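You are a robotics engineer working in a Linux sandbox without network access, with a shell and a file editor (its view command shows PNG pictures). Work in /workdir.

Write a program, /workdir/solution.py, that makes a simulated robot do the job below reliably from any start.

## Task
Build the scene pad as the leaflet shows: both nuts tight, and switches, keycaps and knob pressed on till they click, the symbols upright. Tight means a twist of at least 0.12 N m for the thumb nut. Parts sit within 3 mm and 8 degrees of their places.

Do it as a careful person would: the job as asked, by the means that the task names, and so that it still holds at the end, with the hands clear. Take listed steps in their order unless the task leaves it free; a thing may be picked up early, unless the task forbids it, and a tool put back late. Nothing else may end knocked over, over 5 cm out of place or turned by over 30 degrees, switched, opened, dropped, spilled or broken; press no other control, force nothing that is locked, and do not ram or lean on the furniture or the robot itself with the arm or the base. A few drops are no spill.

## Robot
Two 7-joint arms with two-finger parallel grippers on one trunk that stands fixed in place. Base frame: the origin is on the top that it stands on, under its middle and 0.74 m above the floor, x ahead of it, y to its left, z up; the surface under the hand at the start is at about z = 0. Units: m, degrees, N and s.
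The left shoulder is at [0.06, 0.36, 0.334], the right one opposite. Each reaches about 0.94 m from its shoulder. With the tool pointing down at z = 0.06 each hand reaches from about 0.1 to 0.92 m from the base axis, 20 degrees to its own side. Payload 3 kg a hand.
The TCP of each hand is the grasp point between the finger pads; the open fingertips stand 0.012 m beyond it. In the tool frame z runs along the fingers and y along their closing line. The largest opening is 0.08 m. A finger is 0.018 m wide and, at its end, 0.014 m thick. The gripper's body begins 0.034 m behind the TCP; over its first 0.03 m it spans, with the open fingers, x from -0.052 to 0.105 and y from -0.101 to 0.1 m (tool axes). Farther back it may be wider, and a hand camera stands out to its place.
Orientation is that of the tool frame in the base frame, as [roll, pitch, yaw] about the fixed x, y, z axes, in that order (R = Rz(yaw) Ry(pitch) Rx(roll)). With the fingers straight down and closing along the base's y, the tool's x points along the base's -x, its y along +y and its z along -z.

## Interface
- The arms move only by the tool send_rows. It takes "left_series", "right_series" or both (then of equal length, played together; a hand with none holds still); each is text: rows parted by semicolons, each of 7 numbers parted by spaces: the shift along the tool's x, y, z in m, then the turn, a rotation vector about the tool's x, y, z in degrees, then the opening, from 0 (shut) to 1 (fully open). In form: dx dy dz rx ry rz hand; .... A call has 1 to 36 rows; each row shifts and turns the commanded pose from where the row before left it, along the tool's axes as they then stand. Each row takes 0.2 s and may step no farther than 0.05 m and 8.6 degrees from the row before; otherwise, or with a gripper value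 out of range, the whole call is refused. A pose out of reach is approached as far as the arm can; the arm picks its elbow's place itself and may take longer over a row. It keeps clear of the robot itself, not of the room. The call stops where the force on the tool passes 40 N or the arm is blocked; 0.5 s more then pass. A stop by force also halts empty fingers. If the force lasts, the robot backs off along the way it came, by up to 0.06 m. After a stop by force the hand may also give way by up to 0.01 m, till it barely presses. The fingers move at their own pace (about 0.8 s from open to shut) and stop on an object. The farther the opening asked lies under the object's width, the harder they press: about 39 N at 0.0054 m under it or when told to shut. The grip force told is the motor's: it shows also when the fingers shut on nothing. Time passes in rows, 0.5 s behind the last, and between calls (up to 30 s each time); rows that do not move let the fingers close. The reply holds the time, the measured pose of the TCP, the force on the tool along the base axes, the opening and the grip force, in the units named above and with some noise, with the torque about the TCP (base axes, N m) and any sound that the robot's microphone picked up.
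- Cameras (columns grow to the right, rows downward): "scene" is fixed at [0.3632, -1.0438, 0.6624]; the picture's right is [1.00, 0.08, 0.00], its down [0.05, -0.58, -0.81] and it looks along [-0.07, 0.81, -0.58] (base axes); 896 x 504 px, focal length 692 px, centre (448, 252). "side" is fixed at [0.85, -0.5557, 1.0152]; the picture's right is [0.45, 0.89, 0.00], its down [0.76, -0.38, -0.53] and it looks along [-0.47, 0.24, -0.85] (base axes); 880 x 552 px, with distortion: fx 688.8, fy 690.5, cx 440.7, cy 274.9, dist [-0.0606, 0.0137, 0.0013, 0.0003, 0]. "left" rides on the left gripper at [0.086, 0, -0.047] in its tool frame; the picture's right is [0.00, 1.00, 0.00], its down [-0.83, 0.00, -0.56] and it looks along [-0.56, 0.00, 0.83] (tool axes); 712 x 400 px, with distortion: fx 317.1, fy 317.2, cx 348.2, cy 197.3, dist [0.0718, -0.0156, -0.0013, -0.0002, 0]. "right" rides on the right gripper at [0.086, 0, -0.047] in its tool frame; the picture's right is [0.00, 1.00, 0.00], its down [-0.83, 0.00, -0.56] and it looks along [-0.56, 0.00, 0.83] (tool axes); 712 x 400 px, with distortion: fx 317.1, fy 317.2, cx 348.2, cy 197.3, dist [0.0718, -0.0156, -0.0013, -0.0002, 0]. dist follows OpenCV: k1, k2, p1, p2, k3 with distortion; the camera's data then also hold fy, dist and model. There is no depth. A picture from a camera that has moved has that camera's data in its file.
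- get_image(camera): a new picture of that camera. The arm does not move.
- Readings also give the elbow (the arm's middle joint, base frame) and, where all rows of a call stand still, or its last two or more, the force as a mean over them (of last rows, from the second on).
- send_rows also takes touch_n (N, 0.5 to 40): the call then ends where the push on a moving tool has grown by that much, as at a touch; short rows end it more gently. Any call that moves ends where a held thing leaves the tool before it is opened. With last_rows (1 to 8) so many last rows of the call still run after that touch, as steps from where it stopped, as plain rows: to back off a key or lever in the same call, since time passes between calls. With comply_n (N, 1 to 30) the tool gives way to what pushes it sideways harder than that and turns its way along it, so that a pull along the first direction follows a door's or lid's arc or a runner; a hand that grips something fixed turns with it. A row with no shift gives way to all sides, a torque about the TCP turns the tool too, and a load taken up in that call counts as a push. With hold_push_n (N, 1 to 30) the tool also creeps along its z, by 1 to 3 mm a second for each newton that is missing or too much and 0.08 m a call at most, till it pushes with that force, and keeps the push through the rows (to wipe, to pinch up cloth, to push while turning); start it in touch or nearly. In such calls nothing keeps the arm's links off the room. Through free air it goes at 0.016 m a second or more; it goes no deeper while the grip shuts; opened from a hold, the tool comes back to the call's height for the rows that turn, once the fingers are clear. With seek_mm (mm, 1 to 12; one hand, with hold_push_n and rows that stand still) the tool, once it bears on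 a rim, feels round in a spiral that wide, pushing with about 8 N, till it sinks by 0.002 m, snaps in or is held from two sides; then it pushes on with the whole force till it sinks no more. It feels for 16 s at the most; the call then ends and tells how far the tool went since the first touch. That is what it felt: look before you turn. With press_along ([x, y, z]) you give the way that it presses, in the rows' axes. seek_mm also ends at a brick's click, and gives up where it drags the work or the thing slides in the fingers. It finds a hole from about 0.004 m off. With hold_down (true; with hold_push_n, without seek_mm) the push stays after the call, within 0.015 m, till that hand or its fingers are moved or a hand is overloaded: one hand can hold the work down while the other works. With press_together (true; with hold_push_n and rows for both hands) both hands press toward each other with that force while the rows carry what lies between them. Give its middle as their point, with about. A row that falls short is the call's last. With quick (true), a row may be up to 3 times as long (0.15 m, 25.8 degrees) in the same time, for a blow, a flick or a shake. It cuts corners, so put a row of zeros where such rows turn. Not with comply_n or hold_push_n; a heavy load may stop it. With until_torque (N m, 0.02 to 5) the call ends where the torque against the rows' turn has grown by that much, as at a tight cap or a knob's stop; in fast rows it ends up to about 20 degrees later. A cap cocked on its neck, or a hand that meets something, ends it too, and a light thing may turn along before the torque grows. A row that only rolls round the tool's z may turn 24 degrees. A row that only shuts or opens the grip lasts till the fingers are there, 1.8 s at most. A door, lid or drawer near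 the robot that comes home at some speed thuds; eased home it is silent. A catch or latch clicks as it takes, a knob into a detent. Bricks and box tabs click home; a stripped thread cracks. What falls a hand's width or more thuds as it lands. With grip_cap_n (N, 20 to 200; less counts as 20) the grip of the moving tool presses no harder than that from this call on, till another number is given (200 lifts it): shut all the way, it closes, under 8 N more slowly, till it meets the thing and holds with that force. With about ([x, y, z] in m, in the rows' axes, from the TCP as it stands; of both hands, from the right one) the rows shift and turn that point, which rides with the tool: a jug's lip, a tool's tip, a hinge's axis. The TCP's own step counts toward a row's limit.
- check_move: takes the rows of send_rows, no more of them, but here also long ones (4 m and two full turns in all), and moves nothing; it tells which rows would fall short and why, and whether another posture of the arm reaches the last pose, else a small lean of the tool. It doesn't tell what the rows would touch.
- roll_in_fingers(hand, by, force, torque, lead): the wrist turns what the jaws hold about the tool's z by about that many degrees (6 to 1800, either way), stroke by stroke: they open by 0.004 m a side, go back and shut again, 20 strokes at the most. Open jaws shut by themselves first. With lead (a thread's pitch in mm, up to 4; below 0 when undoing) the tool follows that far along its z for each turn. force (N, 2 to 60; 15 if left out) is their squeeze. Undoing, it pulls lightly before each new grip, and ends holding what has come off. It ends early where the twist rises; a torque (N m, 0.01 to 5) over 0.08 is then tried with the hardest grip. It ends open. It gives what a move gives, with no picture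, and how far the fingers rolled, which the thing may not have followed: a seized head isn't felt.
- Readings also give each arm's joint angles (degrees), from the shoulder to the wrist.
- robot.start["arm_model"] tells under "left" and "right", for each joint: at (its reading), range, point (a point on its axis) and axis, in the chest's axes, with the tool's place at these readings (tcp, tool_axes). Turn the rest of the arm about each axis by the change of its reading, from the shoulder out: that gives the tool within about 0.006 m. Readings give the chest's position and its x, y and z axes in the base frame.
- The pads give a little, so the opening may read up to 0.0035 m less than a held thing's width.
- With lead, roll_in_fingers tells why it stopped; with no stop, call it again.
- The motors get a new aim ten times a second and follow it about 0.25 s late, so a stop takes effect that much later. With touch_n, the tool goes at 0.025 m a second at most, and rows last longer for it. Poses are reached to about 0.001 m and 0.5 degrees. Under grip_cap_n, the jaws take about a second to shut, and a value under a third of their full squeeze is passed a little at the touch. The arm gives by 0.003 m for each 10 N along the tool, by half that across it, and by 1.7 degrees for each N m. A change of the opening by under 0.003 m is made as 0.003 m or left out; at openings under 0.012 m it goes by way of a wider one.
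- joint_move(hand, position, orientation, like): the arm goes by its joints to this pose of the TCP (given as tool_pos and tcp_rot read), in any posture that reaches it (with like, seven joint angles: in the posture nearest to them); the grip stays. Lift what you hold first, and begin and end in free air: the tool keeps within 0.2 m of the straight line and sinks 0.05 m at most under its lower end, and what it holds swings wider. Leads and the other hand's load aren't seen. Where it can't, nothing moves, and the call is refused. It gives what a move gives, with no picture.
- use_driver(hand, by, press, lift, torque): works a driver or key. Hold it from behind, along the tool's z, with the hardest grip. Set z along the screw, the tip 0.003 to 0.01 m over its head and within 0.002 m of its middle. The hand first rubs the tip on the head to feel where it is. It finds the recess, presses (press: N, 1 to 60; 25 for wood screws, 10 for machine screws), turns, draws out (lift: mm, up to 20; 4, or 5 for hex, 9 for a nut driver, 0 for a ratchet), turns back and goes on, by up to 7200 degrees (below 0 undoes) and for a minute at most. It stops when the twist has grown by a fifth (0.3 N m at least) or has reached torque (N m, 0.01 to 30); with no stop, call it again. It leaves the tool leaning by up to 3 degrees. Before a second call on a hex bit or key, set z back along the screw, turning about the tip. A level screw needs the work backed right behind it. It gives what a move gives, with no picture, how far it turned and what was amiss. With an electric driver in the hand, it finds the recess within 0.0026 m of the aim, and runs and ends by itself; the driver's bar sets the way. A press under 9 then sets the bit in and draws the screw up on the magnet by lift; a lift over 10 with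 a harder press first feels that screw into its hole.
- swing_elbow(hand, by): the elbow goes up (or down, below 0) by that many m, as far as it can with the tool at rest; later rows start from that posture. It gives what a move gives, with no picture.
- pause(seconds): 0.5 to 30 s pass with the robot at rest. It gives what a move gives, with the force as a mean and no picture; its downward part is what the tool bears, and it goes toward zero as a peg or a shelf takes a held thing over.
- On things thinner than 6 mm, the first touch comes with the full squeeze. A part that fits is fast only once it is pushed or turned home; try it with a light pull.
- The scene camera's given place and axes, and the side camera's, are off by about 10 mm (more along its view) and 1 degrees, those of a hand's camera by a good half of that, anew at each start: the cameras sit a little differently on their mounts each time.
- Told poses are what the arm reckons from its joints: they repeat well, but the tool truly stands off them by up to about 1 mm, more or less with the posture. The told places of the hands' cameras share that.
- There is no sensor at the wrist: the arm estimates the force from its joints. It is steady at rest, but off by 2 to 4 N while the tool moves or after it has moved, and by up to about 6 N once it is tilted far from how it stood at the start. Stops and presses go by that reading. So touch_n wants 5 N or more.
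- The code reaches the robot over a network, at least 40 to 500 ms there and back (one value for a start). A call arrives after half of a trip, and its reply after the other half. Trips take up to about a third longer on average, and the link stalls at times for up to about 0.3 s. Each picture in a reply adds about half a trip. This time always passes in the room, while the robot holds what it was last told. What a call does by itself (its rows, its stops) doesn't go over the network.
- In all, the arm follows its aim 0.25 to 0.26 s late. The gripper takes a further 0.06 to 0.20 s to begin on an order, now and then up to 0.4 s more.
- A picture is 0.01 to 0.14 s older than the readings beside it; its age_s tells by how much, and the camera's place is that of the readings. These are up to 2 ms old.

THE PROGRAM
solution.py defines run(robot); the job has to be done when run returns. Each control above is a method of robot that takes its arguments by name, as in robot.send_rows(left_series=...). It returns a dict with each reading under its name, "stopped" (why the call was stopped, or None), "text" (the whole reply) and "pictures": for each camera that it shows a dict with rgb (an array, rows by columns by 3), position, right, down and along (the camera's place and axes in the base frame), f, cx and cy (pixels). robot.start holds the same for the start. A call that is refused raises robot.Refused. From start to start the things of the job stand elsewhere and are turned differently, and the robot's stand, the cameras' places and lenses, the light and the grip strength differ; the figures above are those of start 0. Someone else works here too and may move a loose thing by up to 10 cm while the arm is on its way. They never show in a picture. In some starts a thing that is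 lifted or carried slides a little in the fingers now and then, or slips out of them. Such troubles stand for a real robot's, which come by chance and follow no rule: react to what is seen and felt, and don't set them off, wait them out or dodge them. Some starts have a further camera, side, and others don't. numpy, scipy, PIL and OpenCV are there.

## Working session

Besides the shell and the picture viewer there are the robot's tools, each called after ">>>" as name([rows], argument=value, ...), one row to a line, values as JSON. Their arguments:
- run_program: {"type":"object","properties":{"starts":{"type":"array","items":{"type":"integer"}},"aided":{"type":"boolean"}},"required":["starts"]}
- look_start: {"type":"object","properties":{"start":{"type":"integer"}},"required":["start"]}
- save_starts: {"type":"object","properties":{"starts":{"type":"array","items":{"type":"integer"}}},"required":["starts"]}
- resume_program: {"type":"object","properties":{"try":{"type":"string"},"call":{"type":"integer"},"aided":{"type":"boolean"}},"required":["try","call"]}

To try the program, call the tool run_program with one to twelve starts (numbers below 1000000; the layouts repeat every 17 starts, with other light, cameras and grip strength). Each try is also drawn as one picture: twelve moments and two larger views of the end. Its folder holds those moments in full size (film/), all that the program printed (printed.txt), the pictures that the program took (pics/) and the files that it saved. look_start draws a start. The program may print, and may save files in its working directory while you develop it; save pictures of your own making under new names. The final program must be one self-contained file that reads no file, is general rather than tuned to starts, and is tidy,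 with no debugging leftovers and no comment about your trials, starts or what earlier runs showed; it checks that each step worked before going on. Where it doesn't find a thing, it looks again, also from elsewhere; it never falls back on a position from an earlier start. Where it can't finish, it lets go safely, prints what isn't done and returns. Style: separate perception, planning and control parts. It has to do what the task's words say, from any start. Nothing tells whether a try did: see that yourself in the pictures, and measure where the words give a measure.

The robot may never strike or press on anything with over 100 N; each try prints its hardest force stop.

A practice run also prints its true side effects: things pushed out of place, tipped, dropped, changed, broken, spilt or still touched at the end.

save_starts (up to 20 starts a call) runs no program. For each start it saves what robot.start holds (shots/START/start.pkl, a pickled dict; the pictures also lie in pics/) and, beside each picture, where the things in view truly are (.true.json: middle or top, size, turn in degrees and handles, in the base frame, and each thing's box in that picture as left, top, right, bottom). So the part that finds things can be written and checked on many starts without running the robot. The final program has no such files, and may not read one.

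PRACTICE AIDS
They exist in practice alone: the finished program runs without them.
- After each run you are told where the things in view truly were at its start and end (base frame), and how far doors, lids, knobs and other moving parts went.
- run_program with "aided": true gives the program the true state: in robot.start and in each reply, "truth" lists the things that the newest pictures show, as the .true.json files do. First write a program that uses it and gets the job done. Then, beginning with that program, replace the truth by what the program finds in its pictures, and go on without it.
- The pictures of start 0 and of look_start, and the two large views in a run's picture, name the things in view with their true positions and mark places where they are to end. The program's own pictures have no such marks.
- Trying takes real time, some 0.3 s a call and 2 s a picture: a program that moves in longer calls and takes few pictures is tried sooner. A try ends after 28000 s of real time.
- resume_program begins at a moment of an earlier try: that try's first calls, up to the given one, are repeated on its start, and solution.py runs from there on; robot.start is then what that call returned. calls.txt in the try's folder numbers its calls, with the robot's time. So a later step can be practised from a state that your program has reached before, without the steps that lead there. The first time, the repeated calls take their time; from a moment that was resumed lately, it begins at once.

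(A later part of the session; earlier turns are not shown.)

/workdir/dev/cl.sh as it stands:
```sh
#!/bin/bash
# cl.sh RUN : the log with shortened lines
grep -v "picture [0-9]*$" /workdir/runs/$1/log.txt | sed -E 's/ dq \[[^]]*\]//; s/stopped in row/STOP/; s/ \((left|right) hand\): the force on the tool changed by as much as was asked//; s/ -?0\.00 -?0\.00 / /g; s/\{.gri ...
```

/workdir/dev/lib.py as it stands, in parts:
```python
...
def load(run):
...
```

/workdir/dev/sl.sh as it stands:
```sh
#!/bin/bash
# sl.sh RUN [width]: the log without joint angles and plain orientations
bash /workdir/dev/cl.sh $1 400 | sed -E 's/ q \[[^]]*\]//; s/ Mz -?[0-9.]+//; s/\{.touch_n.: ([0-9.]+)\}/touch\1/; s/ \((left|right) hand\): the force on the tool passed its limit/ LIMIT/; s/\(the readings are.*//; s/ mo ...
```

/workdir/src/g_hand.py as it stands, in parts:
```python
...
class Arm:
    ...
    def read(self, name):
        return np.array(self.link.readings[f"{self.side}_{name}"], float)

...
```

```bash
cd /workdir; cat src/h_job.py
```

```text
# ======================================================================================================
# The job
# ======================================================================================================

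THREAD_PITCH = 0.8 * MM
ROW_MARGIN = 5.5 * MM                                       # how far the fingers can open between the rows of keys
NUDGES = 0.5 * MM * np.array([(0, 0), (1, 0), (-1, 0), (0, 1), (0, -1), (2, 0), (-2, 0), (1, 1), (-1, -1), (1, -1), (-1, 1),
                              (3, 0), (-3, 0), (2, 1), (-2, -1), (2, -1), (-2, 1)])


class Job:
    def __init__(self, robot):
        self.link = Link(robot)
        self.room = Room([Arm(self.link, side) for side in SIDES])
        self.arm = self.room.arms[0]                        # the one at work; the other waits on its perch
        self.calibrated = []
        self.dice = np.random.default_rng(0)
        self.bench = self.planner = None
        self.setbacks = 0

    @property
    def arms(self):
        """The arms that can be used, the one at work first; only that one while it holds something."""
        return [self.arm] if self.arm.kind else sorted(self.calibrated, key=lambda arm: arm is not self.arm)

    # ---- getting about -------------------------------------------------------------------------------

    def lift_clear(self):
        clear = hovering(self.arm.kind, self.arm.aim)
        if clear[2, 3] > self.arm.aim[2, 3] + 5 * MM:
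            self.arm.move(clear, 0.015)

    def park(self):
        self.lift_clear()
        self.arm.travel(self.room, PERCH, self.dice)

    def go(self, arm, q):
        if arm is not self.arm:
            self.park()
            self.arm = arm
        self.lift_clear()
        arm.travel(self.room, q, self.dice)

    def go_over(self, arm, kind, tool):
        self.room.clutter = None
        q, _ = self.room.posture(arm, hovering(kind, tool), tool, arm.load)
        if q is None:
            raise NoWay(f"the place of the {kind.name} is out of reach")
        self.go(arm, q)

    # ---- looking -------------------------------------------------------------------------------------

    def picture(self, arm):
        """A view with the held part, the robot and the leaflet marked as hiding the rest."""
        view = arm.look()
        if arm.kind:
            self.watch_hold(view)
            view.hide(box_corners(view.tool @ arm.held, arm.kind.size, MM))
        view.hide_balls(self.room.in_the_way(arm, arm.q), 2 * MM)
        if self.bench:
            view.hide(leaflet_corners(self.bench.leaflet), 8)
        return view

    def look(self):
        view = self.picture(self.arm)
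        self.bench.note(view)
        return view

    def look_at(self, point, distance):
        outlook = self.planner.outlook(self.arms, point, distance)
        try:
            if outlook:
                self.go(*outlook)
                return self.look()
        except NoWay:
            return None

    def get_bearings(self):
        """Finds the leaflet and the base from high up."""
        for arm in self.room.arms:
            arm.rise(0.06)
        views = []
        for roll in (0, 50, -50, 0):
            for arm in sorted(self.room.arms, key=lambda arm: -arm.pose[0, 3]):
                arm.travel(self.room, PERCH + roll * np.eye(7)[6], self.dice)
            views += [self.picture(arm) for arm in self.room.arms]
            leaflet, base = find_leaflet_and_base(views)
            if leaflet is not None and base is not None:
                break
        else:
            raise Setback("the base or the leaflet wasn't found")
        for arm in self.room.arms:
            arm.travel(self.room, PERCH, self.dice)
        self.room.furnish(leaflet, base[:3, 1])
        self.bench = Bench(leaflet, base)
        self.planner = Planner(self.room, self.bench)
        for view in views:
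            self.bench.note_sheets(view.without(leaflet_corners(leaflet)))

    def calibrate(self, arm):
        """Learns from the bare base how the camera sits on the hand."""
        views = []
        for q in self.planner.calibration_postures(arm):
            self.go(arm, q)
            views.append(self.picture(arm))
            if len(views) == 1 and not self.bench.track_pad(views, wide=True):
                raise Setback("the base wasn't seen again")
        found = camera_fix_and_base(views, level(*place_of(self.bench.pad)[:2], 0, yaw_of(self.bench.pad)))
        if found is None:
            raise Setback(f"the views of the {arm.side} camera don't agree")
        arm.camera_fix, self.bench.pad = found
        with suppress(NoWay):
            self.feel_deck(arm)
        for view in views:
            view.fix = arm.camera_fix
            self.bench.note(view)
        self.calibrated.append(arm)

    def feel_deck(self, arm):
        """Touches the base, and so learns how high over the fingertips the camera is."""
        touching = self.planner.easiest(arm, [self.bench.pad @ level(0, 0, DECK_Z, yaw) @ TIPS_TO_TOOL for yaw in (0, 180)])
        self.go_over(arm, NUT, touching)
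        arm.grip(0)
        arm.move(raised(touching, 8 * MM), 0.02)
        if arm.touch(touching[2, 3] - 6 * MM):
            arm.table_z = tips_of(arm.pose)[2] - DECK_Z
            view = self.picture(arm)
            base = settle(base_edges, [view], self.bench.pad, (3 * MM, 3 * MM, 3 * MM, 0.2, 0.2, 1), (12, 8, 5, 3, 2, 1.5))
            error = (inv(base.pose) @ view.tool @ shift(z=FINGERTIP))[2, 3] - DECK_Z
            if base.support > 0.5 and abs(error) < 2.5 * MM:
                arm.camera_fix = inv(MOUNT) @ shift(z=-error) @ MOUNT @ arm.camera_fix
        self.lift_clear()
        arm.grip(0.04)

    def examine(self, kind, lead):
        """The pose of the part that was seen at the lead, from a close look, or None."""
        view = self.look_at(place_of(lead), 0.24 if kind.name in SHEET_COLOURS else 0.16)
        leads = [pose for pose in self.bench.leads(kind) if apart(pose, lead) < 0.03]
        if view and leads:
            sighting = discover(kind, view, min(leads, key=partial(apart, lead)))
            if sighting.support > kind.sure:
                return sighting.pose

    def find(self, kind):
        """The pose of a loose part of this kind; searches the table outward from the pad if none is known."""
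        for _ in range(2):
            doubted = []
            while True:
                leads = [lead for lead in self.bench.leads(kind) if all(apart(lead, other) > 0.015 for other in doubted)]
                if leads:
                    part = self.examine(kind, leads[0])
                    if part is not None:
                        return part
                    doubted.append(leads[0])
                elif len(self.bench.unseen):
                    self.look_at(self.bench.next_to_search(), 0.32)
                else:
                    break
            self.bench.search_anew()
        raise Setback(f"no {kind.name} was found")

    def see_again(self, kind, part):
        sighting = locate(kind, self.look(), part)
        if sighting.support < 0.85 * kind.sure:
            raise Setback(f"the {kind.name} isn't where it was")
        return sighting.pose

    def watch_hold(self, view):
        """Measures the held part in the fingers, where it may have slid down."""
        arm, kind, held = self.arm, self.arm.kind, view.tool @ self.arm.held
        sheet = kind.name in SHEET_COLOURS
        sighting = settle(kind.marks, [view], held, (2 * MM, 2 * MM, MM, 2, 2, 2) if sheet else (MM, MM, 0.2 * MM, 0.2, 0.2, 1))
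        if sighting.support < kind.sure + 0.13:
            spreads = (2 * MM, 2 * MM, 2 * MM, 4, 4, 4) if sheet else (0.4 * MM, 0.4 * MM, MM, 2, 2, 2)
            slid = best(settle(kind.marks, [view], raised(held, -depth * MM), spreads) for depth in range(-4, 14, 2))
            if slid.support > sighting.support + (0 if sheet else 0.15):
                sighting = slid
        arm.held_well = sighting.support > 0.85 * kind.sure
        if arm.held_well:
            arm.held = inv(view.tool) @ sighting.pose

    def watch_pad(self, earlier=()):
        """Measures the held part and the pad in a new view, which is returned."""
        view = self.picture(self.arm)
        if not self.arm.held_well:
            raise Setback(f"the {self.arm.kind.name} doesn't sit well in the fingers")
        if not self.bench.track_pad([*earlier, view]) and not self.bench.track_pad([view], wide=True):
            self.find_pad()
            raise Setback("the pad wasn't where it had been")
        return view

    def find_pad(self):
        for distance in (0.22, 0.36):
            view = self.look_at(place_of(self.bench.pad), distance)
            if view and (self.bench.track_pad([view]) or self.bench.track_pad([view], wide=True)):
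                return
        raise Setback("the pad wasn't found")

    def left_in_seat(self, seat):
        """The pose of a small part that an earlier try has left standing in the seat, or None."""
        view = self.look_at(place_of(self.bench.pad @ seat.pose), 0.15)
        if view and self.bench.track_pad([view]):
            sighting = best(settle(shape, [view], raised(self.bench.pad @ seat.pose, height), (MM, MM, 2 * MM, 3, 3, 4))
                            for shape in (seat.edges, seat.kind.marks) for height in np.arange(0, seat.entry + 2 * MM, 2 * MM))
            if sighting.support > seat.kind.sure + 0.1:
                return sighting.pose

    # ---- taking and putting down ---------------------------------------------------------------------

    def take(self, kind, part, plan):
        arm, sheet = plan.arm, kind.name in SHEET_COLOURS
        self.go_over(arm, kind, part @ plan.grip)
        arm.grip(opening_for(kind, plan.grip))
        part = self.see_again(kind, part)
        arm.move(raised(part @ plan.grip, 0.026 if kind is BOARD else 0.018), 0.02)
        part = self.see_again(kind, part)
        tool = part @ plan.grip
        arm.steer(raised(tool, 0.016), 0.8 * MM)
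        over_table = lowest_tip(plan.grip)
        arm.touch(tool[2, 3] - (0 if sheet else over_table + 4 * MM))
        error = arm.pose[2, 3] - tool[2, 3] + (0 if sheet else over_table)
        if error > 3 * MM:
            raise Setback(f"the fingers met something at the {kind.name}")
        if not sheet:                                       # the table that was felt gives the part's true height
            part = raised(part, error)
            arm.table_z = part[2, 3]
            arm.rise(over_table + 0.3 * MM)
        self.close_on(kind, part)
        self.bench.taken(kind, part)
        arm.rise(0.012, 4 * MM)
        self.lift_clear()
        self.picture(arm)

    def close_on(self, kind, part):
        arm, opening = self.arm, self.arm.opening
        arm.grip(0)
        if not -5 * MM < arm.gap - kind.width < 0.4 * kind.size[0]:
            arm.grip(opening)
            raise Setback(f"the fingers missed the {kind.name}")
        arm.kind, arm.held, arm.held_gap = kind, inv(arm.pose) @ part, arm.gap
        if kind.name not in SHEET_COLOURS:
            arm.held[1, 3] = 0.0

    def retake(self, seat, part):
        """Takes hold of a part that stands in its seat, which also sets it straight."""
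        plan = self.planner.at_seat(self.arms, seat)
        part = self.bench.pad @ level(*apply(inv(self.bench.pad), place_of(part)))
        self.go_over(plan.arm, seat.kind, part @ plan.grip)
        self.arm.grip(seat.kind.width + ROW_MARGIN)
        self.arm.steer(raised(part @ plan.grip, 0.014), 0.5 * MM)
        self.arm.touch((part @ plan.grip)[2, 3])
        self.close_on(seat.kind, part)

    def release(self, kind, margin):
        self.arm.kind = None
        self.arm.grip(kind.width + margin)

    def set_down(self, goal):
        """Puts the held part on the table."""
        arm, kind = self.arm, self.arm.kind
        tool = goal @ inv(arm.held)
        self.go_over(arm, kind, tool)
        self.look()
        if not fingers_clear(tool, opening_for(kind), self.bench.clutter()):
            raise Setback("the free spot is taken")
        tool = goal @ inv(arm.held)
        arm.move(raised(tool, 0.025), 0.02)
        arm.touch(tool[2, 3] - 4 * MM)
        part = arm.pose @ arm.held
        self.release(kind, 0.012)
        self.bench.laid_down(kind, part)
        self.lift_clear()

    def put_aside(self):
        arm = self.arm
        self.lift_clear()
        plans = self.planner.aside(arm.kind, [Plan(0, arm, inv(arm.held), None)])
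        if not plans:
            raise Setback(f"there is no room to put the {arm.kind.name} down")
        self.set_down(plans[0].goal)

    # ---- fitting -------------------------------------------------------------------------------------

    def insert(self, seat, goal):
        """Lowers the held part into its seat as far as it goes lightly."""
        arm, sheet = self.arm, seat.kind.name in SHEET_COLOURS

        def over_seat(height):
            return raised(self.bench.pad @ goal @ inv(arm.held), height)

        self.go_over(arm, seat.kind, over_seat(0))
        if sheet:                                           # step aside, since the sheet hides the pad
            arm.move(frame(-0.08 * self.bench.pad[:3, 1] * np.sign(self.bench.pad[:3, 1] @ arm.aim[:3, 0] + 0.5)) @ arm.aim, 0.02)
        overview = self.watch_pad()
        arm.move(hovering(seat.kind, over_seat(0)), 0.02)
        arm.move(over_seat(seat.entry + 0.015), 0.02)
        arm.move(over_seat(seat.entry + 3 * MM), 4 * MM)
        drift = np.zeros(3)
        for nudge in NUDGES:
            for _ in range(2):
                self.watch_pad([overview] if sheet else [])
                target, before = frame(-drift) @ over_seat(seat.entry + 3 * MM) @ shift(*nudge), arm.aim
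                arm.steer(target, lever=0.1 if sheet else 0.01)
                if norm(place_of(arm.aim) - place_of(before)) < 1.5 * MM:
                    break
            start = arm.pose
            arm.touch(start[2, 3] - self.over_home(seat) - MM)
            if self.over_home(seat) < seat.entered:
                return
            drift = np.clip(tips_of(arm.pose) - tips_of(start), -0.5 * MM, 0.5 * MM) * [1, 1, 0]
            arm.rise(start[2, 3] - arm.pose[2, 3], 4 * MM)
        raise Setback(f"the {seat.label} didn't go in")

    def over_home(self, seat):
        """How far the held part is over its place."""
        return (self.arm.pose @ self.arm.held)[2, 3] - self.arm.table_z - seat.pose[2, 3]

    def screw_tight(self, seat):
        """Turns the held nut down its stud till it has resisted twice, and then a little more."""
        arm, stops = self.arm, 0
        slid = arm.held[2, 3] - FINGERTIP - NUT.grips[0][2, 3]
        if slid > 1.5 * MM:
            self.release(NUT, ROW_MARGIN)
            arm.rise(-slid, 2 * MM)
            arm.held[2, 3] -= slid
        arm.kind = None
        while stops < 2:
            if self.over_home(seat) < -2.5 * MM:
                raise Setback(f"the {seat.label} doesn't get tight")
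            reason = arm.screw(600, THREAD_PITCH, 0.2)
            if reason and "twist" not in reason:
                raise Setback(f"the {seat.label} can't be turned: {reason}")
            stops += bool(reason)
        if self.over_home(seat) > 2.5 * MM:
            arm.screw(-720, -THREAD_PITCH, 0.3)
            raise Setback(f"the {seat.label} jammed on its way down")
        arm.screw(90, THREAD_PITCH, 0.3)

    def press_top(self, seat, height):
        """Presses with the shut fingers on a part that stands that far over its place."""
        arm = self.arm
        top = self.bench.pad @ seat.pose
        top[2, 3] = arm.table_z + seat.pose[2, 3] + height + seat.kind.size[2]
        top = top @ turn("z", round(yaw_of(inv(top) @ arm.pose @ DOWN) / 180) * 180) @ TIPS_TO_TOOL
        arm.rise(top[2, 3] + 0.01 - arm.pose[2, 3], 5 * MM)
        arm.grip(0)
        arm.steer(raised(top, 0.007), 0.5 * MM)
        arm.touch(top[2, 3] - height - 2 * MM)
        arm.press(37, 0.012)

    def fasten(self, seat, clicks):
        """Makes the part, which the fingers hold in its seat, fast; the fingers let go of it in any case."""
        arm, kind, height = self.arm, seat.kind, self.over_home(seat)
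        try:
            if kind.name in SHEET_COLOURS:
                arm.press(9, 0.02)
                if self.over_home(seat) > 2.2 * MM:
                    raise Setback(f"the {seat.label} doesn't lie flat")
            elif kind is NUT:
                self.screw_tight(seat)
            elif kind is not SWITCH and self.link.clicks == clicks:
                arm.press(24, height + MM)
        finally:
            self.release(kind, 0.012 if kind.name in SHEET_COLOURS else ROW_MARGIN)
        if kind.name not in SHEET_COLOURS and kind is not NUT:
            if self.link.clicks == clicks:
                self.press_top(seat, height)
            if self.link.clicks == clicks:
                raise Setback(f"the {seat.label} didn't click")

    def fetch(self, seat):
        """Takes a part for the seat, by way of a free spot if it lies awkwardly. Returns its goal in the pad."""
        kind = seat.kind
        for detours_left in (2, 1, 0):
            part = self.find(kind)
            direct = self.planner.to_seat(self.arms, part, seat)
            cost = direct[0].cost if direct else np.inf
            detours = self.planner.out_of_corner(self.arms, kind, part) if cost > EASY and detours_left else []
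            if detours and detours[0].cost < cost - 15:
                plan = self.choose(detours)
                self.take(kind, part, plan)
                self.set_down(plan.goal)
            elif direct:
                plan = self.choose(direct)
                self.take(kind, part, plan)
                return plan.goal
            else:
                break
        raise Setback(f"the {kind.name} is out of reach")

    def choose(self, plans):
        """The easiest plan, or after setbacks one of the next."""
        fair = [plan for plan in plans if plan.cost < plans[0].cost + 40]
        return fair[self.setbacks % len(fair)]

    def mount(self, seat):
        kind = seat.kind
        part = self.left_in_seat(seat) if self.setbacks and kind.name not in SHEET_COLOURS else None
        if part is None:
            goal = self.fetch(seat)
        else:
            self.retake(seat, part)
            goal = seat.pose
        clicks = self.link.clicks
        if part is None or kind is not NUT or self.over_home(seat) > seat.entered:
            self.insert(seat, goal)
        self.fasten(seat, clicks)
        self.bench.mounted.append(seat)

    # ---- the whole -----------------------------------------------------------------------------------

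    def recover(self):
        if self.arm.kind:
            self.put_aside()
        self.lift_clear()

    def persist(self, action, *arguments, tries=7):
        """Tries again after each setback, with empty fingers; raises the last one if nothing helps."""
        for self.setbacks in range(tries):
            try:
                if self.setbacks:
                    self.recover()
                return action(*arguments)
            except Setback as setback:
                print(f"Setback: {setback}.")
                if isinstance(setback, Dropped):
                    self.bench.dropped(setback.kind, setback.place)
                if self.setbacks == tries - 1:
                    raise

    def build(self):
        self.get_bearings()
        for arm in self.room.arms:
            with suppress(Setback):
                self.persist(self.calibrate, arm, tries=3)
        if not self.calibrated:
            raise Setback("no camera could be calibrated")
        for seat in SEATS:
            self.persist(self.mount, seat)

    def finish(self):
        """Puts down what is still held, takes the hands away and tells what isn't done."""
        if self.bench:
            with suppress(Setback):
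                self.persist(self.recover, tries=3)
            with suppress(Setback):
                self.persist(self.park, tries=3)
        missing = [seat.label for seat in SEATS if not self.bench or seat not in self.bench.mounted]
        print(f"Not done: {', '.join(missing)}." if missing else "The scene pad is built.")


def run(robot):
    job = Job(robot)
    try:
        job.build()
    except Setback as setback:
        print(f"Giving up: {setback}.")
    job.finish()
```

```bash
cd /workdir; cat dev/x_log.py dev/q1.py dev/lib.py; cat runs/032_start7/printed.txt | head -40; bash dev/sl.sh 032_start7 | head -90
```

```text
import pickle, builtins, time
np.set_printoptions(precision=3, suppress=True, linewidth=170)
_LOG = open('log.txt', 'w'); PICS = []
def note(*a): builtins.print(*a, file=_LOG, flush=True)
_call = Link.call
Link.count = 0
def _logged(self, name, **k):
    t = self.readings['time_s']
    try: r = _call(self, name, **k)
    except self.robot.Refused as e:
        note('   REFUSED', name, str(e)[:100], np.round(k.get('like', []))); raise
    Link.count += 1
    if name == 'get_image':
        self.last = r; return r
    side = k.get('hand') or ('left' if 'left_series' in k else 'right')
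    lines = [l for l in r['text'].split('\n') if not l.startswith(('left_', 'right_', 'time_s', 'chest', 'head', 'stops so', 'right joints allow', 'left joints allow'))]
    opts = {a: b for a, b in k.items() if a not in ('hand', 'position', 'orientation', 'like', 'left_series', 'right_series')}
    what = 'joint' if name == 'joint_move' else '%d rows' % (k[side + '_series'].count(';') + 1) if name == 'send_rows' else name
    extra = ' dq %s' % np.round(np.array(r[side + '_joint angles']) - k['like']).astype(int).tolist() if 'like' in k else ''
    note('   #%d %.1f %s %s %s' % (Link.count, r['time_s'], side[0], what, opts or ''), np.round(np.array(r[side + '_tool_pos']) * 1e3, 1).tolist(), r[side + '_tcp_rot'], 'q', np.round(r[side + '_joint angles']).astype(int).tolist(), extra, 'F', r[side + '_force'], 'Mz %.2f gap %.1f' % (r[side + '_moment'][2], r[side + '_finger_gap'] * 1e3), ' / '.join(l[:230] for l in lines).replace("; the commanded pose now lies on the row's line, as far along as the tool got", ''))
    return r
Link.call = _logged
_look = Arm.look
def _looked(self):
    v = _look(self); r = self.link.last
    pic = dict(r['pictures'][self.side]); pic['rgb'] = cv2.imencode('.png', pic['rgb'])[1]
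    PICS.append(dict(n=Link.count, side=self.side, pic=pic, fix=self.camera_fix, gap=self.gap, readings={k: x for k, x in self.link.readings.items() if k not in ('pictures', 'text', 'truth')}, truth=r.get('truth')))
    v.number = len(PICS) - 1
    note('   #%d picture %d' % (Link.count, v.number))
    return v
Arm.look = _looked
def save(): pickle.dump(PICS, open('log.pkl', 'wb'))

_depth = [0]
def _short(x):
    if isinstance(x, np.ndarray) and x.shape == (4, 4): return fmt(x)
    if isinstance(x, Sighting): return '%s %.2f/%d' % (fmt(x.pose), x.support, x.count)
    if isinstance(x, Kind): return x.name
    if isinstance(x, Seat): return x.label
    if isinstance(x, Arm): return x.side
    if isinstance(x, Plan): return 'Plan(%.0f %s %s)' % (x.cost, x.arm.side[0], fmt(x.grip))
    if isinstance(x, View): return 'view%d' % getattr(x, 'number', -1)
    if isinstance(x, (list, tuple)): return '(' + ', '.join(_short(y) for y in x[:3]) + (' ..%d' % len(x) if len(x) > 3 else '') + ')'
    if isinstance(x, float): return '%.4f' % x
    if callable(x): return getattr(x, '__name__', None) or x.func.__name__ + ' ' + ' '.join(a for a in x.args if isinstance(a, str))
    return str(x)[:60].replace('\n', '')
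def _wrap(owner, name, before=True, after=True):
    f = getattr(owner, name)
    def g(self, *a, **k):
        if before: note('>', name, _short(a), k or '')
        t = time.process_time()
        try: r = f(self, *a, **k)
        except Setback as e:
            if before and not hasattr(e, 'told'): e.told = 1; note('! SETBACK in', name, e)
            raise
        if after and (r is not None or not before): note('<', name, _short(r), '%.1fs' % (time.process_time() - t))
        return r
    setattr(owner, name, g)
for _n in 'get_bearings calibrate feel_deck examine find take set_down put_aside insert screw_tight press_top fasten retake left_in_seat find_pad mount recover turn_over inspect'.split():
    if hasattr(Job, _n): _wrap(Job, _n)
for _n in 'to_seat aside out_of_corner outlook'.split(): _wrap(Planner, _n, False)
for _n in 'touch press screw'.split(): _wrap(Arm, _n, False)
_wrap(Bench, 'next_to_search', False)
FITS = []; _settle = settle; _quiet = [0]
def settle(shape, views, guess, *a, **k):
    s = _settle(shape, views, guess, *a, **k)
    if not _quiet[0]:
        import sys
        who = sys._getframe(1).f_code.co_name
        FITS.append(dict(who=who, shape=_short(shape), views=[getattr(v, 'number', -1) for v in views], guess=guess, pose=s.pose, support=s.support))
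        note('  fit', who, _short(shape), [getattr(v, 'number', -1) for v in views], _short(s), 'moved', fmt(inv(guess) @ s.pose), *(['in hand', fmt(inv(views[0].tool) @ s.pose)] if 'hold' in who else []))
    return s
_discover = discover
def discover(kind, view, rough):
    _quiet[0] = 1; s = _discover(kind, view, rough); _quiet[0] = 0
    FITS.append(dict(who='discover', shape=kind.name + '_edges', views=[view.number], guess=rough, pose=s.pose, support=s.support))
    note('  discover', kind.name, view.number, _short(s), 'from', fmt(rough)); return s
_cfb = camera_fix_and_base
def camera_fix_and_base(views, guess):
    r = _cfb(views, guess); note('  camera', _short(r)); return r
_run = run
def save(): pickle.dump(PICS, open('log.pkl', 'wb')); pickle.dump(FITS, open('fits.pkl', 'wb'))
def run(robot):
    try: _run(robot)
    except Exception:
        import traceback; note(traceback.format_exc()); builtins.print(traceback.format_exc()[-600:])
    finally: save()
_insert = Job.insert
def _inserted(self, seat, goal):
    _insert(self, seat, goal)
    arm = self.arm; view = self.picture(arm); pad = self.bench.pad
    self.bench.track_pad([view])
    note('  ENTERED', seat.label, arm.side, view.number, 'over %.2f' % (self.over_home(seat) * 1e3), 'table %.2f' % (arm.table_z * 1e3), 'seat-held in tool', np.round(1e3 * (place_of(inv(view.tool) @ self.bench.pad @ goal) - place_of(arm.held)), 2), 'pad z %.2f' % (self.bench.pad[2, 3] * 1e3))
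    self.bench.pad = pad
Job.insert = _inserted

def _build(self):
    self.get_bearings()
    for arm in self.room.arms:
        self.persist(self.calibrate, arm, tries=3)
    for seat in SEATS:
        if seat.label in ('board','plate','record switch','minus switch','record cap','minus cap','knob'):
            try: self.persist(self.mount, seat, tries=3)
            except Setback:
                if seat.label in ('board','plate'): raise
Job.build = _build
"""exec's the source modules into one namespace for offline work"""
import glob, pickle, sys, time
for _f in sorted(glob.glob('/workdir/src/*.py')) + ['/workdir/dev/show.py']:
    exec(compile(open(_f).read(), _f, 'exec'))
np.set_printoptions(precision=3, suppress=True, linewidth=170)
def load(run):
    out = []
    for l in pickle.load(open(f'/workdir/runs/{run}/log.pkl', 'rb')):
        pic = dict(l['pic'])
        if pic['rgb'].ndim < 3: pic['rgb'] = cv2.imdecode(pic['rgb'], 1)
        v = View(pic, l['fix']); v.tool = v.told @ inv(MOUNT); v.info = l; v.side = l.get('side') or l.get('hand')
        for finger in finger_corners(l['gap']): v.hide(apply(v.tool, finger))
        if 'readings' in l:
            class A: pass
            v.arms = []
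            for s in SIDES:
                a = A(); a.side = s; a.chain = Chain(s, RANGES); a.q = np.array(l['readings'][s + '_joint angles']); v.arms.append(a)
        out.append(v)
    return out
RANGES = [[-164, 164], [-99, 99], [-164, 164], [6, 174], [-164, 164], [-33, 179], [-209, 119]]
Setback: the views of the left camera don't agree.
Setback: the views of the left camera don't agree.
Setback: the views of the right camera don't agree.
Setback: the views of the right camera don't agree.
Setback: the board didn't go in.
Setback: the board didn't go in.
Setback: the board didn't go in.
Giving up: the board didn't go in.
Not done: board, plate, left nut, right nut, record switch, play switch, pause switch, stop switch, plus switch, minus switch, record cap, play cap, pause cap, stop cap, plus cap, minus cap, knob.
> get_bearings () 
 #1 1.3 l 3 rows [557.0 -50.5 346.5] [-180.0 0.0 180.0] F [-0.6 0.1 1.3] gap 80.1 
 #2 2.5 r 3 rows [372.3 -559.0 358.3] [-180.0 0.0 -179.9] F [1.6 -1.7 0.4] gap 80.1 
 #3 5.4 l joint [206.5 203.0 744.6] [-180.0 -22.1 133.1] F [-0.5 0.8 1.7] gap 80.1 
 #4 8.1 r joint [293.4 -297.2 688.3] [172.5 -14.5 -150.3] F [2.2 0.9 2.0] gap 80.1 
 #5 9.6 r joint [206.2 -203.2 744.5] [-179.7 -21.8 -133.0] F [2.3 1.4 2.5] gap 80.1 
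 fit find_leaflet_and_base leaflet_edges [0 1] [517.55 -136.60 0.15 | -86.78] 0.59/176 moved [12.60 29.55 0.15 | 3.22]
 fit find_leaflet_and_base base_edges [0] [283.73 -144.88 0.00 | -90.32] 0.58/189 moved [0.88 -2.27 0.00 | -0.32]
 fit find_leaflet_and_base base_edges [0] [283.88 -144.92 0.00 | 89.67] 0.70/189 moved [-0.92 2.12 0.00 | -0.33]
 fit find_leaflet_and_base base_edges [1] [282.06 -147.66 -0.00 | -90.22] 0.59/189 moved [-0.34 -3.94 -0.00 | -0.22]
 fit find_leaflet_and_base base_edges [1] [282.14 -147.66 0.00 | 89.80] 0.71/189 moved [0.34 3.86 0.00 | -0.20]
> calibrate (left) 
 #8 15.7 l joint [343.1 -73.9 461.2] [173.0 -8.7 166.2] F [0.4 0.6 1.3] gap 80.1 
 #9 18.0 l joint [282.1 -147.9 130.2] [179.7 0.0 -160.4] F [-1.1 1.8 2.6] gap 80.1 
 fit track_pad base_edges [2] [276.30 -146.20 -3.57 | -0.09 -0.50 89.80] 0.32/216 moved [-0.54 1.83 -3.57 | -0.09 -0.50 0.01]
 fit track_pad base_edges [2] [272.87 -146.24 -3.60 | -0.17 -0.53 89.72] 0.63/216 moved [-0.59 5.26 -3.60 | -0.17 -0.53 -0.08]
 #11 21.4 l joint [282.2 -147.6 130.4] [-179.9 -0.1 114.8] F [-1.8 0.1 1.9] gap 80.1 
 #13 24.6 l joint [281.9 -147.8 130.0] [-179.9 0.0 29.8] F [0.1 0.2 3.0] gap 80.1 
 #15 27.8 l joint [281.8 -147.4 129.7] [180.0 0.0 -55.1] F [0.9 0.8 3.7] gap 80.1 
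 #17 32.5 l joint [281.7 -207.8 189.5] [-179.9 0.0 89.8] F [1.4 1.9 1.9] gap 80.1 
 #19 34.6 l joint [282.6 -87.5 189.7] [179.8 0.1 135.0] F [-1.5 -2.9 2.6] gap 80.1 
 camera None
! SETBACK in calibrate the views of the left camera don't agree
> recover () 
> calibrate (left) 
 #21 37.6 l joint [273.1 -147.6 126.6] [179.5 0.5 -163.2] F [-1.9 -0.7 3.3] gap 80.1 
 fit track_pad base_edges [8] [277.03 -146.08 -3.40 | -0.10 -0.34 89.93] 0.30/216 moved [1.15 0.85 -3.40 | -0.10 -0.34 0.21]
 fit track_pad base_edges [8] [273.19 -146.21 -3.47 | -0.18 -0.55 89.71] 0.61/216 moved [1.00 4.69 -3.47 | -0.18 -0.55 -0.01]
 #23 41.1 l joint [272.6 -147.9 126.2] [179.8 -0.4 111.6] F [-0.6 1.4 2.1] gap 80.1 
 #25 44.2 l joint [272.2 -147.6 126.1] [-179.7 -0.4 26.8] F [0.5 2.6 1.8] gap 80.1 
 #27 47.5 l joint [272.0 -146.9 126.1] [-179.5 0.1 -58.5] F [-1.6 -0.3 2.0] gap 80.1 
 #29 53.2 l joint [272.3 -208.1 185.9] [179.5 -0.5 134.5] F [0.7 1.7 1.4] gap 80.1 
 #31 55.5 l joint [272.4 -87.9 187.0] [179.8 -0.5 89.7] F [-1.2 -1.6 3.0] gap 80.1 
 camera None
! SETBACK in calibrate the views of the left camera don't agree
> recover () 
> calibrate (left) 
 #33 59.5 l joint [273.2 -147.6 126.2] [179.4 0.2 -164.3] F [2.3 2.1 0.1] gap 80.1 
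 fit track_pad base_edges [14] [277.19 -146.06 -3.55 | -0.13 -0.35 89.90] 0.30/216 moved [1.15 1.01 -3.55 | -0.13 -0.35 0.20]
 fit track_pad base_edges [14] [273.33 -146.20 -3.60 | -0.19 -0.55 89.73] 0.63/216 moved [0.99 4.86 -3.60 | -0.19 -0.55 0.02]
 #35 62.9 l joint [273.0 -147.7 126.3] [179.6 -0.3 110.7] F [-0.5 0.7 3.7] gap 80.1 
 #37 66.1 l joint [272.7 -147.2 126.4] [-179.8 -0.4 25.7] F [1.2 -0.7 1.5] gap 80.1 
 #39 69.3 l joint [273.1 -147.3 126.3] [-179.6 0.4 -59.5] F [1.0 -0.1 4.0] gap 80.1 
 #41 74.0 l joint [272.1 -208.0 185.9] [179.7 -0.5 89.8] F [1.5 0.0 2.0] gap 80.1 
 #43 75.9 l joint [273.1 -87.7 187.4] [179.7 -0.3 89.8] F [1.1 -3.1 3.0] gap 80.1 
 camera ([-0.18 4.59 -2.21 | 0.60 -0.78 -0.54] [274.80 -149.40 -0.12 | 0.07 -0.01 90.00])
> feel_deck (left) 
 #45 78.0 l joint [274.8 -150.1 85.0] [-179.9 0.0 90.2] F [0.0 2.0 3.3] gap 80.1 
 #46 79.7 l 1 rows grip [275.0 -149.9 84.8] [-179.9 0.1 90.2] F [0.0 1.9 3.3] gap 0.0 
 #47 81.2 l 4 rows [274.6 -150.9 34.4] [-179.9 0.1 90.2] F [-0.9 1.0 4.7] gap 0.0 
 #48 83.9 l 13 rows touch5 [274.5 -150.4 26.2] [-179.9 0.0 90.2] F [-0.6 0.1 4.5] gap 0.0 STOP 10
 #49 85.2 l 6 rows touch5 [274.6 -150.3 26.2] [-179.9 0.0 90.2] F [-0.2 0.1 4.4] gap 0.0 STOP 3
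< touch True 0.0s
 fit feel_deck base_edges [20] [275.15 -149.40 -0.35 | 0.17 0.10 89.91] 0.57/159 moved [-0.00 -0.35 -0.23 | 0.10 0.11 -0.10]
 #51 87.2 l 5 rows [274.6 -150.2 84.9] [-179.9 0.1 90.2] F [-0.5 0.8 1.2] gap 0.0 
 #52 88.4 l 1 rows grip [274.7 -150.2 84.7] [-179.9 0.1 90.2] F [-0.5 0.8 1.2] gap 39.9 
> calibrate (right) 
 #53 91.4 l joint [349.6 -89.1 438.6] [-177.5 -10.7 111.3] F [2.1 0.5 0.7] gap 39.9 
 #54 93.7 l joint [206.0 203.6 744.2] [-179.8 -21.9 133.0] F [1.5 -0.4 0.9] gap 39.9 
 #55 96.1 r joint [277.0 2.3 435.9] [-178.4 -14.1 -175.8] F [0.9 2.2 0.3] gap 80.1 
 #56 98.5 r joint [274.8 -149.5 130.0] [179.7 -0.2 118.0] F [1.7 1.5 1.8] gap 80.1 
 fit track_pad base_edges [21] [278.02 -146.95 3.88 | -0.09 0.36 90.07] 0.26/204 moved [0.45 1.78 3.88 | -0.09 0.36 0.06]
 fit track_pad base_edges [21] [273.48 -146.92 3.94 | -0.02 0.33 89.94] 0.60/202 moved [0.48 6.31 3.94 | -0.02 0.33 -0.06]
 #58 101.9 r joint [275.4 -149.3 129.7] [179.7 -0.2 -156.9] F [1.3 0.8 1.6] gap 80.1 
 #60 105.1 r joint [275.2 -149.6 129.5] [179.9 0.1 -71.9] F [0.4 0.1 1.9] gap 80.1 
 #62 108.3 r joint [275.2 -149.6 129.9] [180.0 0.1 13.0] F [0.4 1.1 2.3] gap 80.1 
 #64 113.2 r joint [275.1 -209.5 190.0] [-179.8 0.0 -180.0] F [1.5 1.6 3.2] gap 80.1 
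 #66 116.4 r joint [275.3 -89.5 189.3] [179.9 -0.1 -135.0] F [-0.6 -0.4 1.2] gap 80.1 
 camera None
! SETBACK in calibrate the views of the right camera don't agree
> recover () 
> calibrate (right) 
 #68 119.7 r joint [274.0 -146.4 133.7] [-179.6 0.3 158.8] F [1.6 -0.4 2.8] gap 80.1 
 fit track_pad base_edges [27] [274.13 -148.30 1.38 | -0.42 0.03 90.02] 0.53/216 moved [-0.38 4.35 1.38 | -0.42 0.03 0.08]
 fit track_pad base_edges [27] [272.55 -149.02 3.84 | -0.24 0.14 89.96] 0.66/216 moved [-1.10 5.93 3.84 | -0.24 0.14 0.02]
 #70 123.1 r joint [273.3 -146.2 133.7] [-179.9 -0.3 -116.0] F [-0.1 0.7 2.1] gap 80.1 
 #72 126.2 r joint [273.2 -146.4 133.6] [-180.0 -0.3 -31.2] F [1.9 -0.8 0.9] gap 80.1 
 #74 129.4 r joint [273.2 -146.4 133.8] [179.8 0.0 54.0] F [0.4 0.0 1.3] gap 80.1 
 #76 134.4 r joint [273.4 -206.0 194.3] [-179.6 0.2 179.8] F [1.8 -0.1 3.6] gap 80.1 
 #78 137.5 r joint [273.5 -85.8 194.0] [-179.7 -0.4 -135.1] F [1.5 0.5 -0.2] gap 80.1 
 camera None
! SETBACK in calibrate the views of the right camera don't agree
> recover () 
> calibrate (right) 
 #80 140.7 r joint [271.9 -148.8 133.4] [-179.9 0.3 163.8] F [3.3 0.0 2.8] gap 80.1 
 fit track_pad base_edges [33] [280.39 -147.86 -0.19 | 0.07 -0.02 90.09] 0.17/216 moved [-0.84 0.16 -0.19 | 0.07 -0.02 0.13]
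 fit track_pad base_edges [33] [272.78 -149.23 3.88 | -0.26 0.16 89.88] 0.69/216 moved [-2.22 7.77 3.88 | -0.26 0.16 -0.08]
 #82 144.2 r joint [271.6 -148.8 133.6] [-179.9 0.0 -111.0] F [1.8 -0.3 0.8] gap 80.1 
 #84 147.4 r joint [271.8 -148.8 133.6] [179.7 -0.3 -26.1] F [1.1 0.3 3.0] gap 80.1 
 #86 150.6 r joint [272.0 -148.8 133.7] [179.6 -0.1 59.2] F [0.8 0.4 1.0] gap 80.1 
```

```bash
cd /workdir; cat > tmp/a.py <<'E'
exec(open('/workdir/dev/lib.py').read())
vs = load('032_start7')
ims=[vs[i].rgb.astype(np.uint8) for i in (0,1,2,3)]
im=np.vstack([np.hstack(ims[:2]),np.hstack(ims[2:])])
cv2.imwrite('tmp/v.png', im[...,::-1])
E
python tmp/a.py; ls shots | head -30; ls dev
```

```text
0
1
10
11
12
13
14
15
16
2
3
4
5
6
7
8
9
base0.py
base4.pkl
cal1.py
cal2.py
cal3.py
cal4.pkl
cal4.py
cal9.pkl
cl.sh
core0.py
ed.py
geo.py
ins.py
kin0.py
lg.sh
lib.py
mont.py
q1.py
rooms.pkl
show.py
sl.sh
t_blob.py
t_cal.py
t_fit.py
t_held.py
t_kin.py
t_knob0.py
t_knob1.py
t_knob2.py
t_knob3.py
t_leaf.py
t_plan.py
t_probe.py
t_reach.py
t_regress.py
t_room.py
t_spot.py
t_sw0.py
t_sw1.py
t_sw2.py
t_sw3.py
t_why.py
truth.py
v.py
vm.py
x1.py
x10.py
x2.py
x3.py
x4.py
x5.py
x6.py
x7.py
x8.py
x9.py
x_hand.py
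x_log.py
y1.py
y2.py
y3.py
y4.py
```

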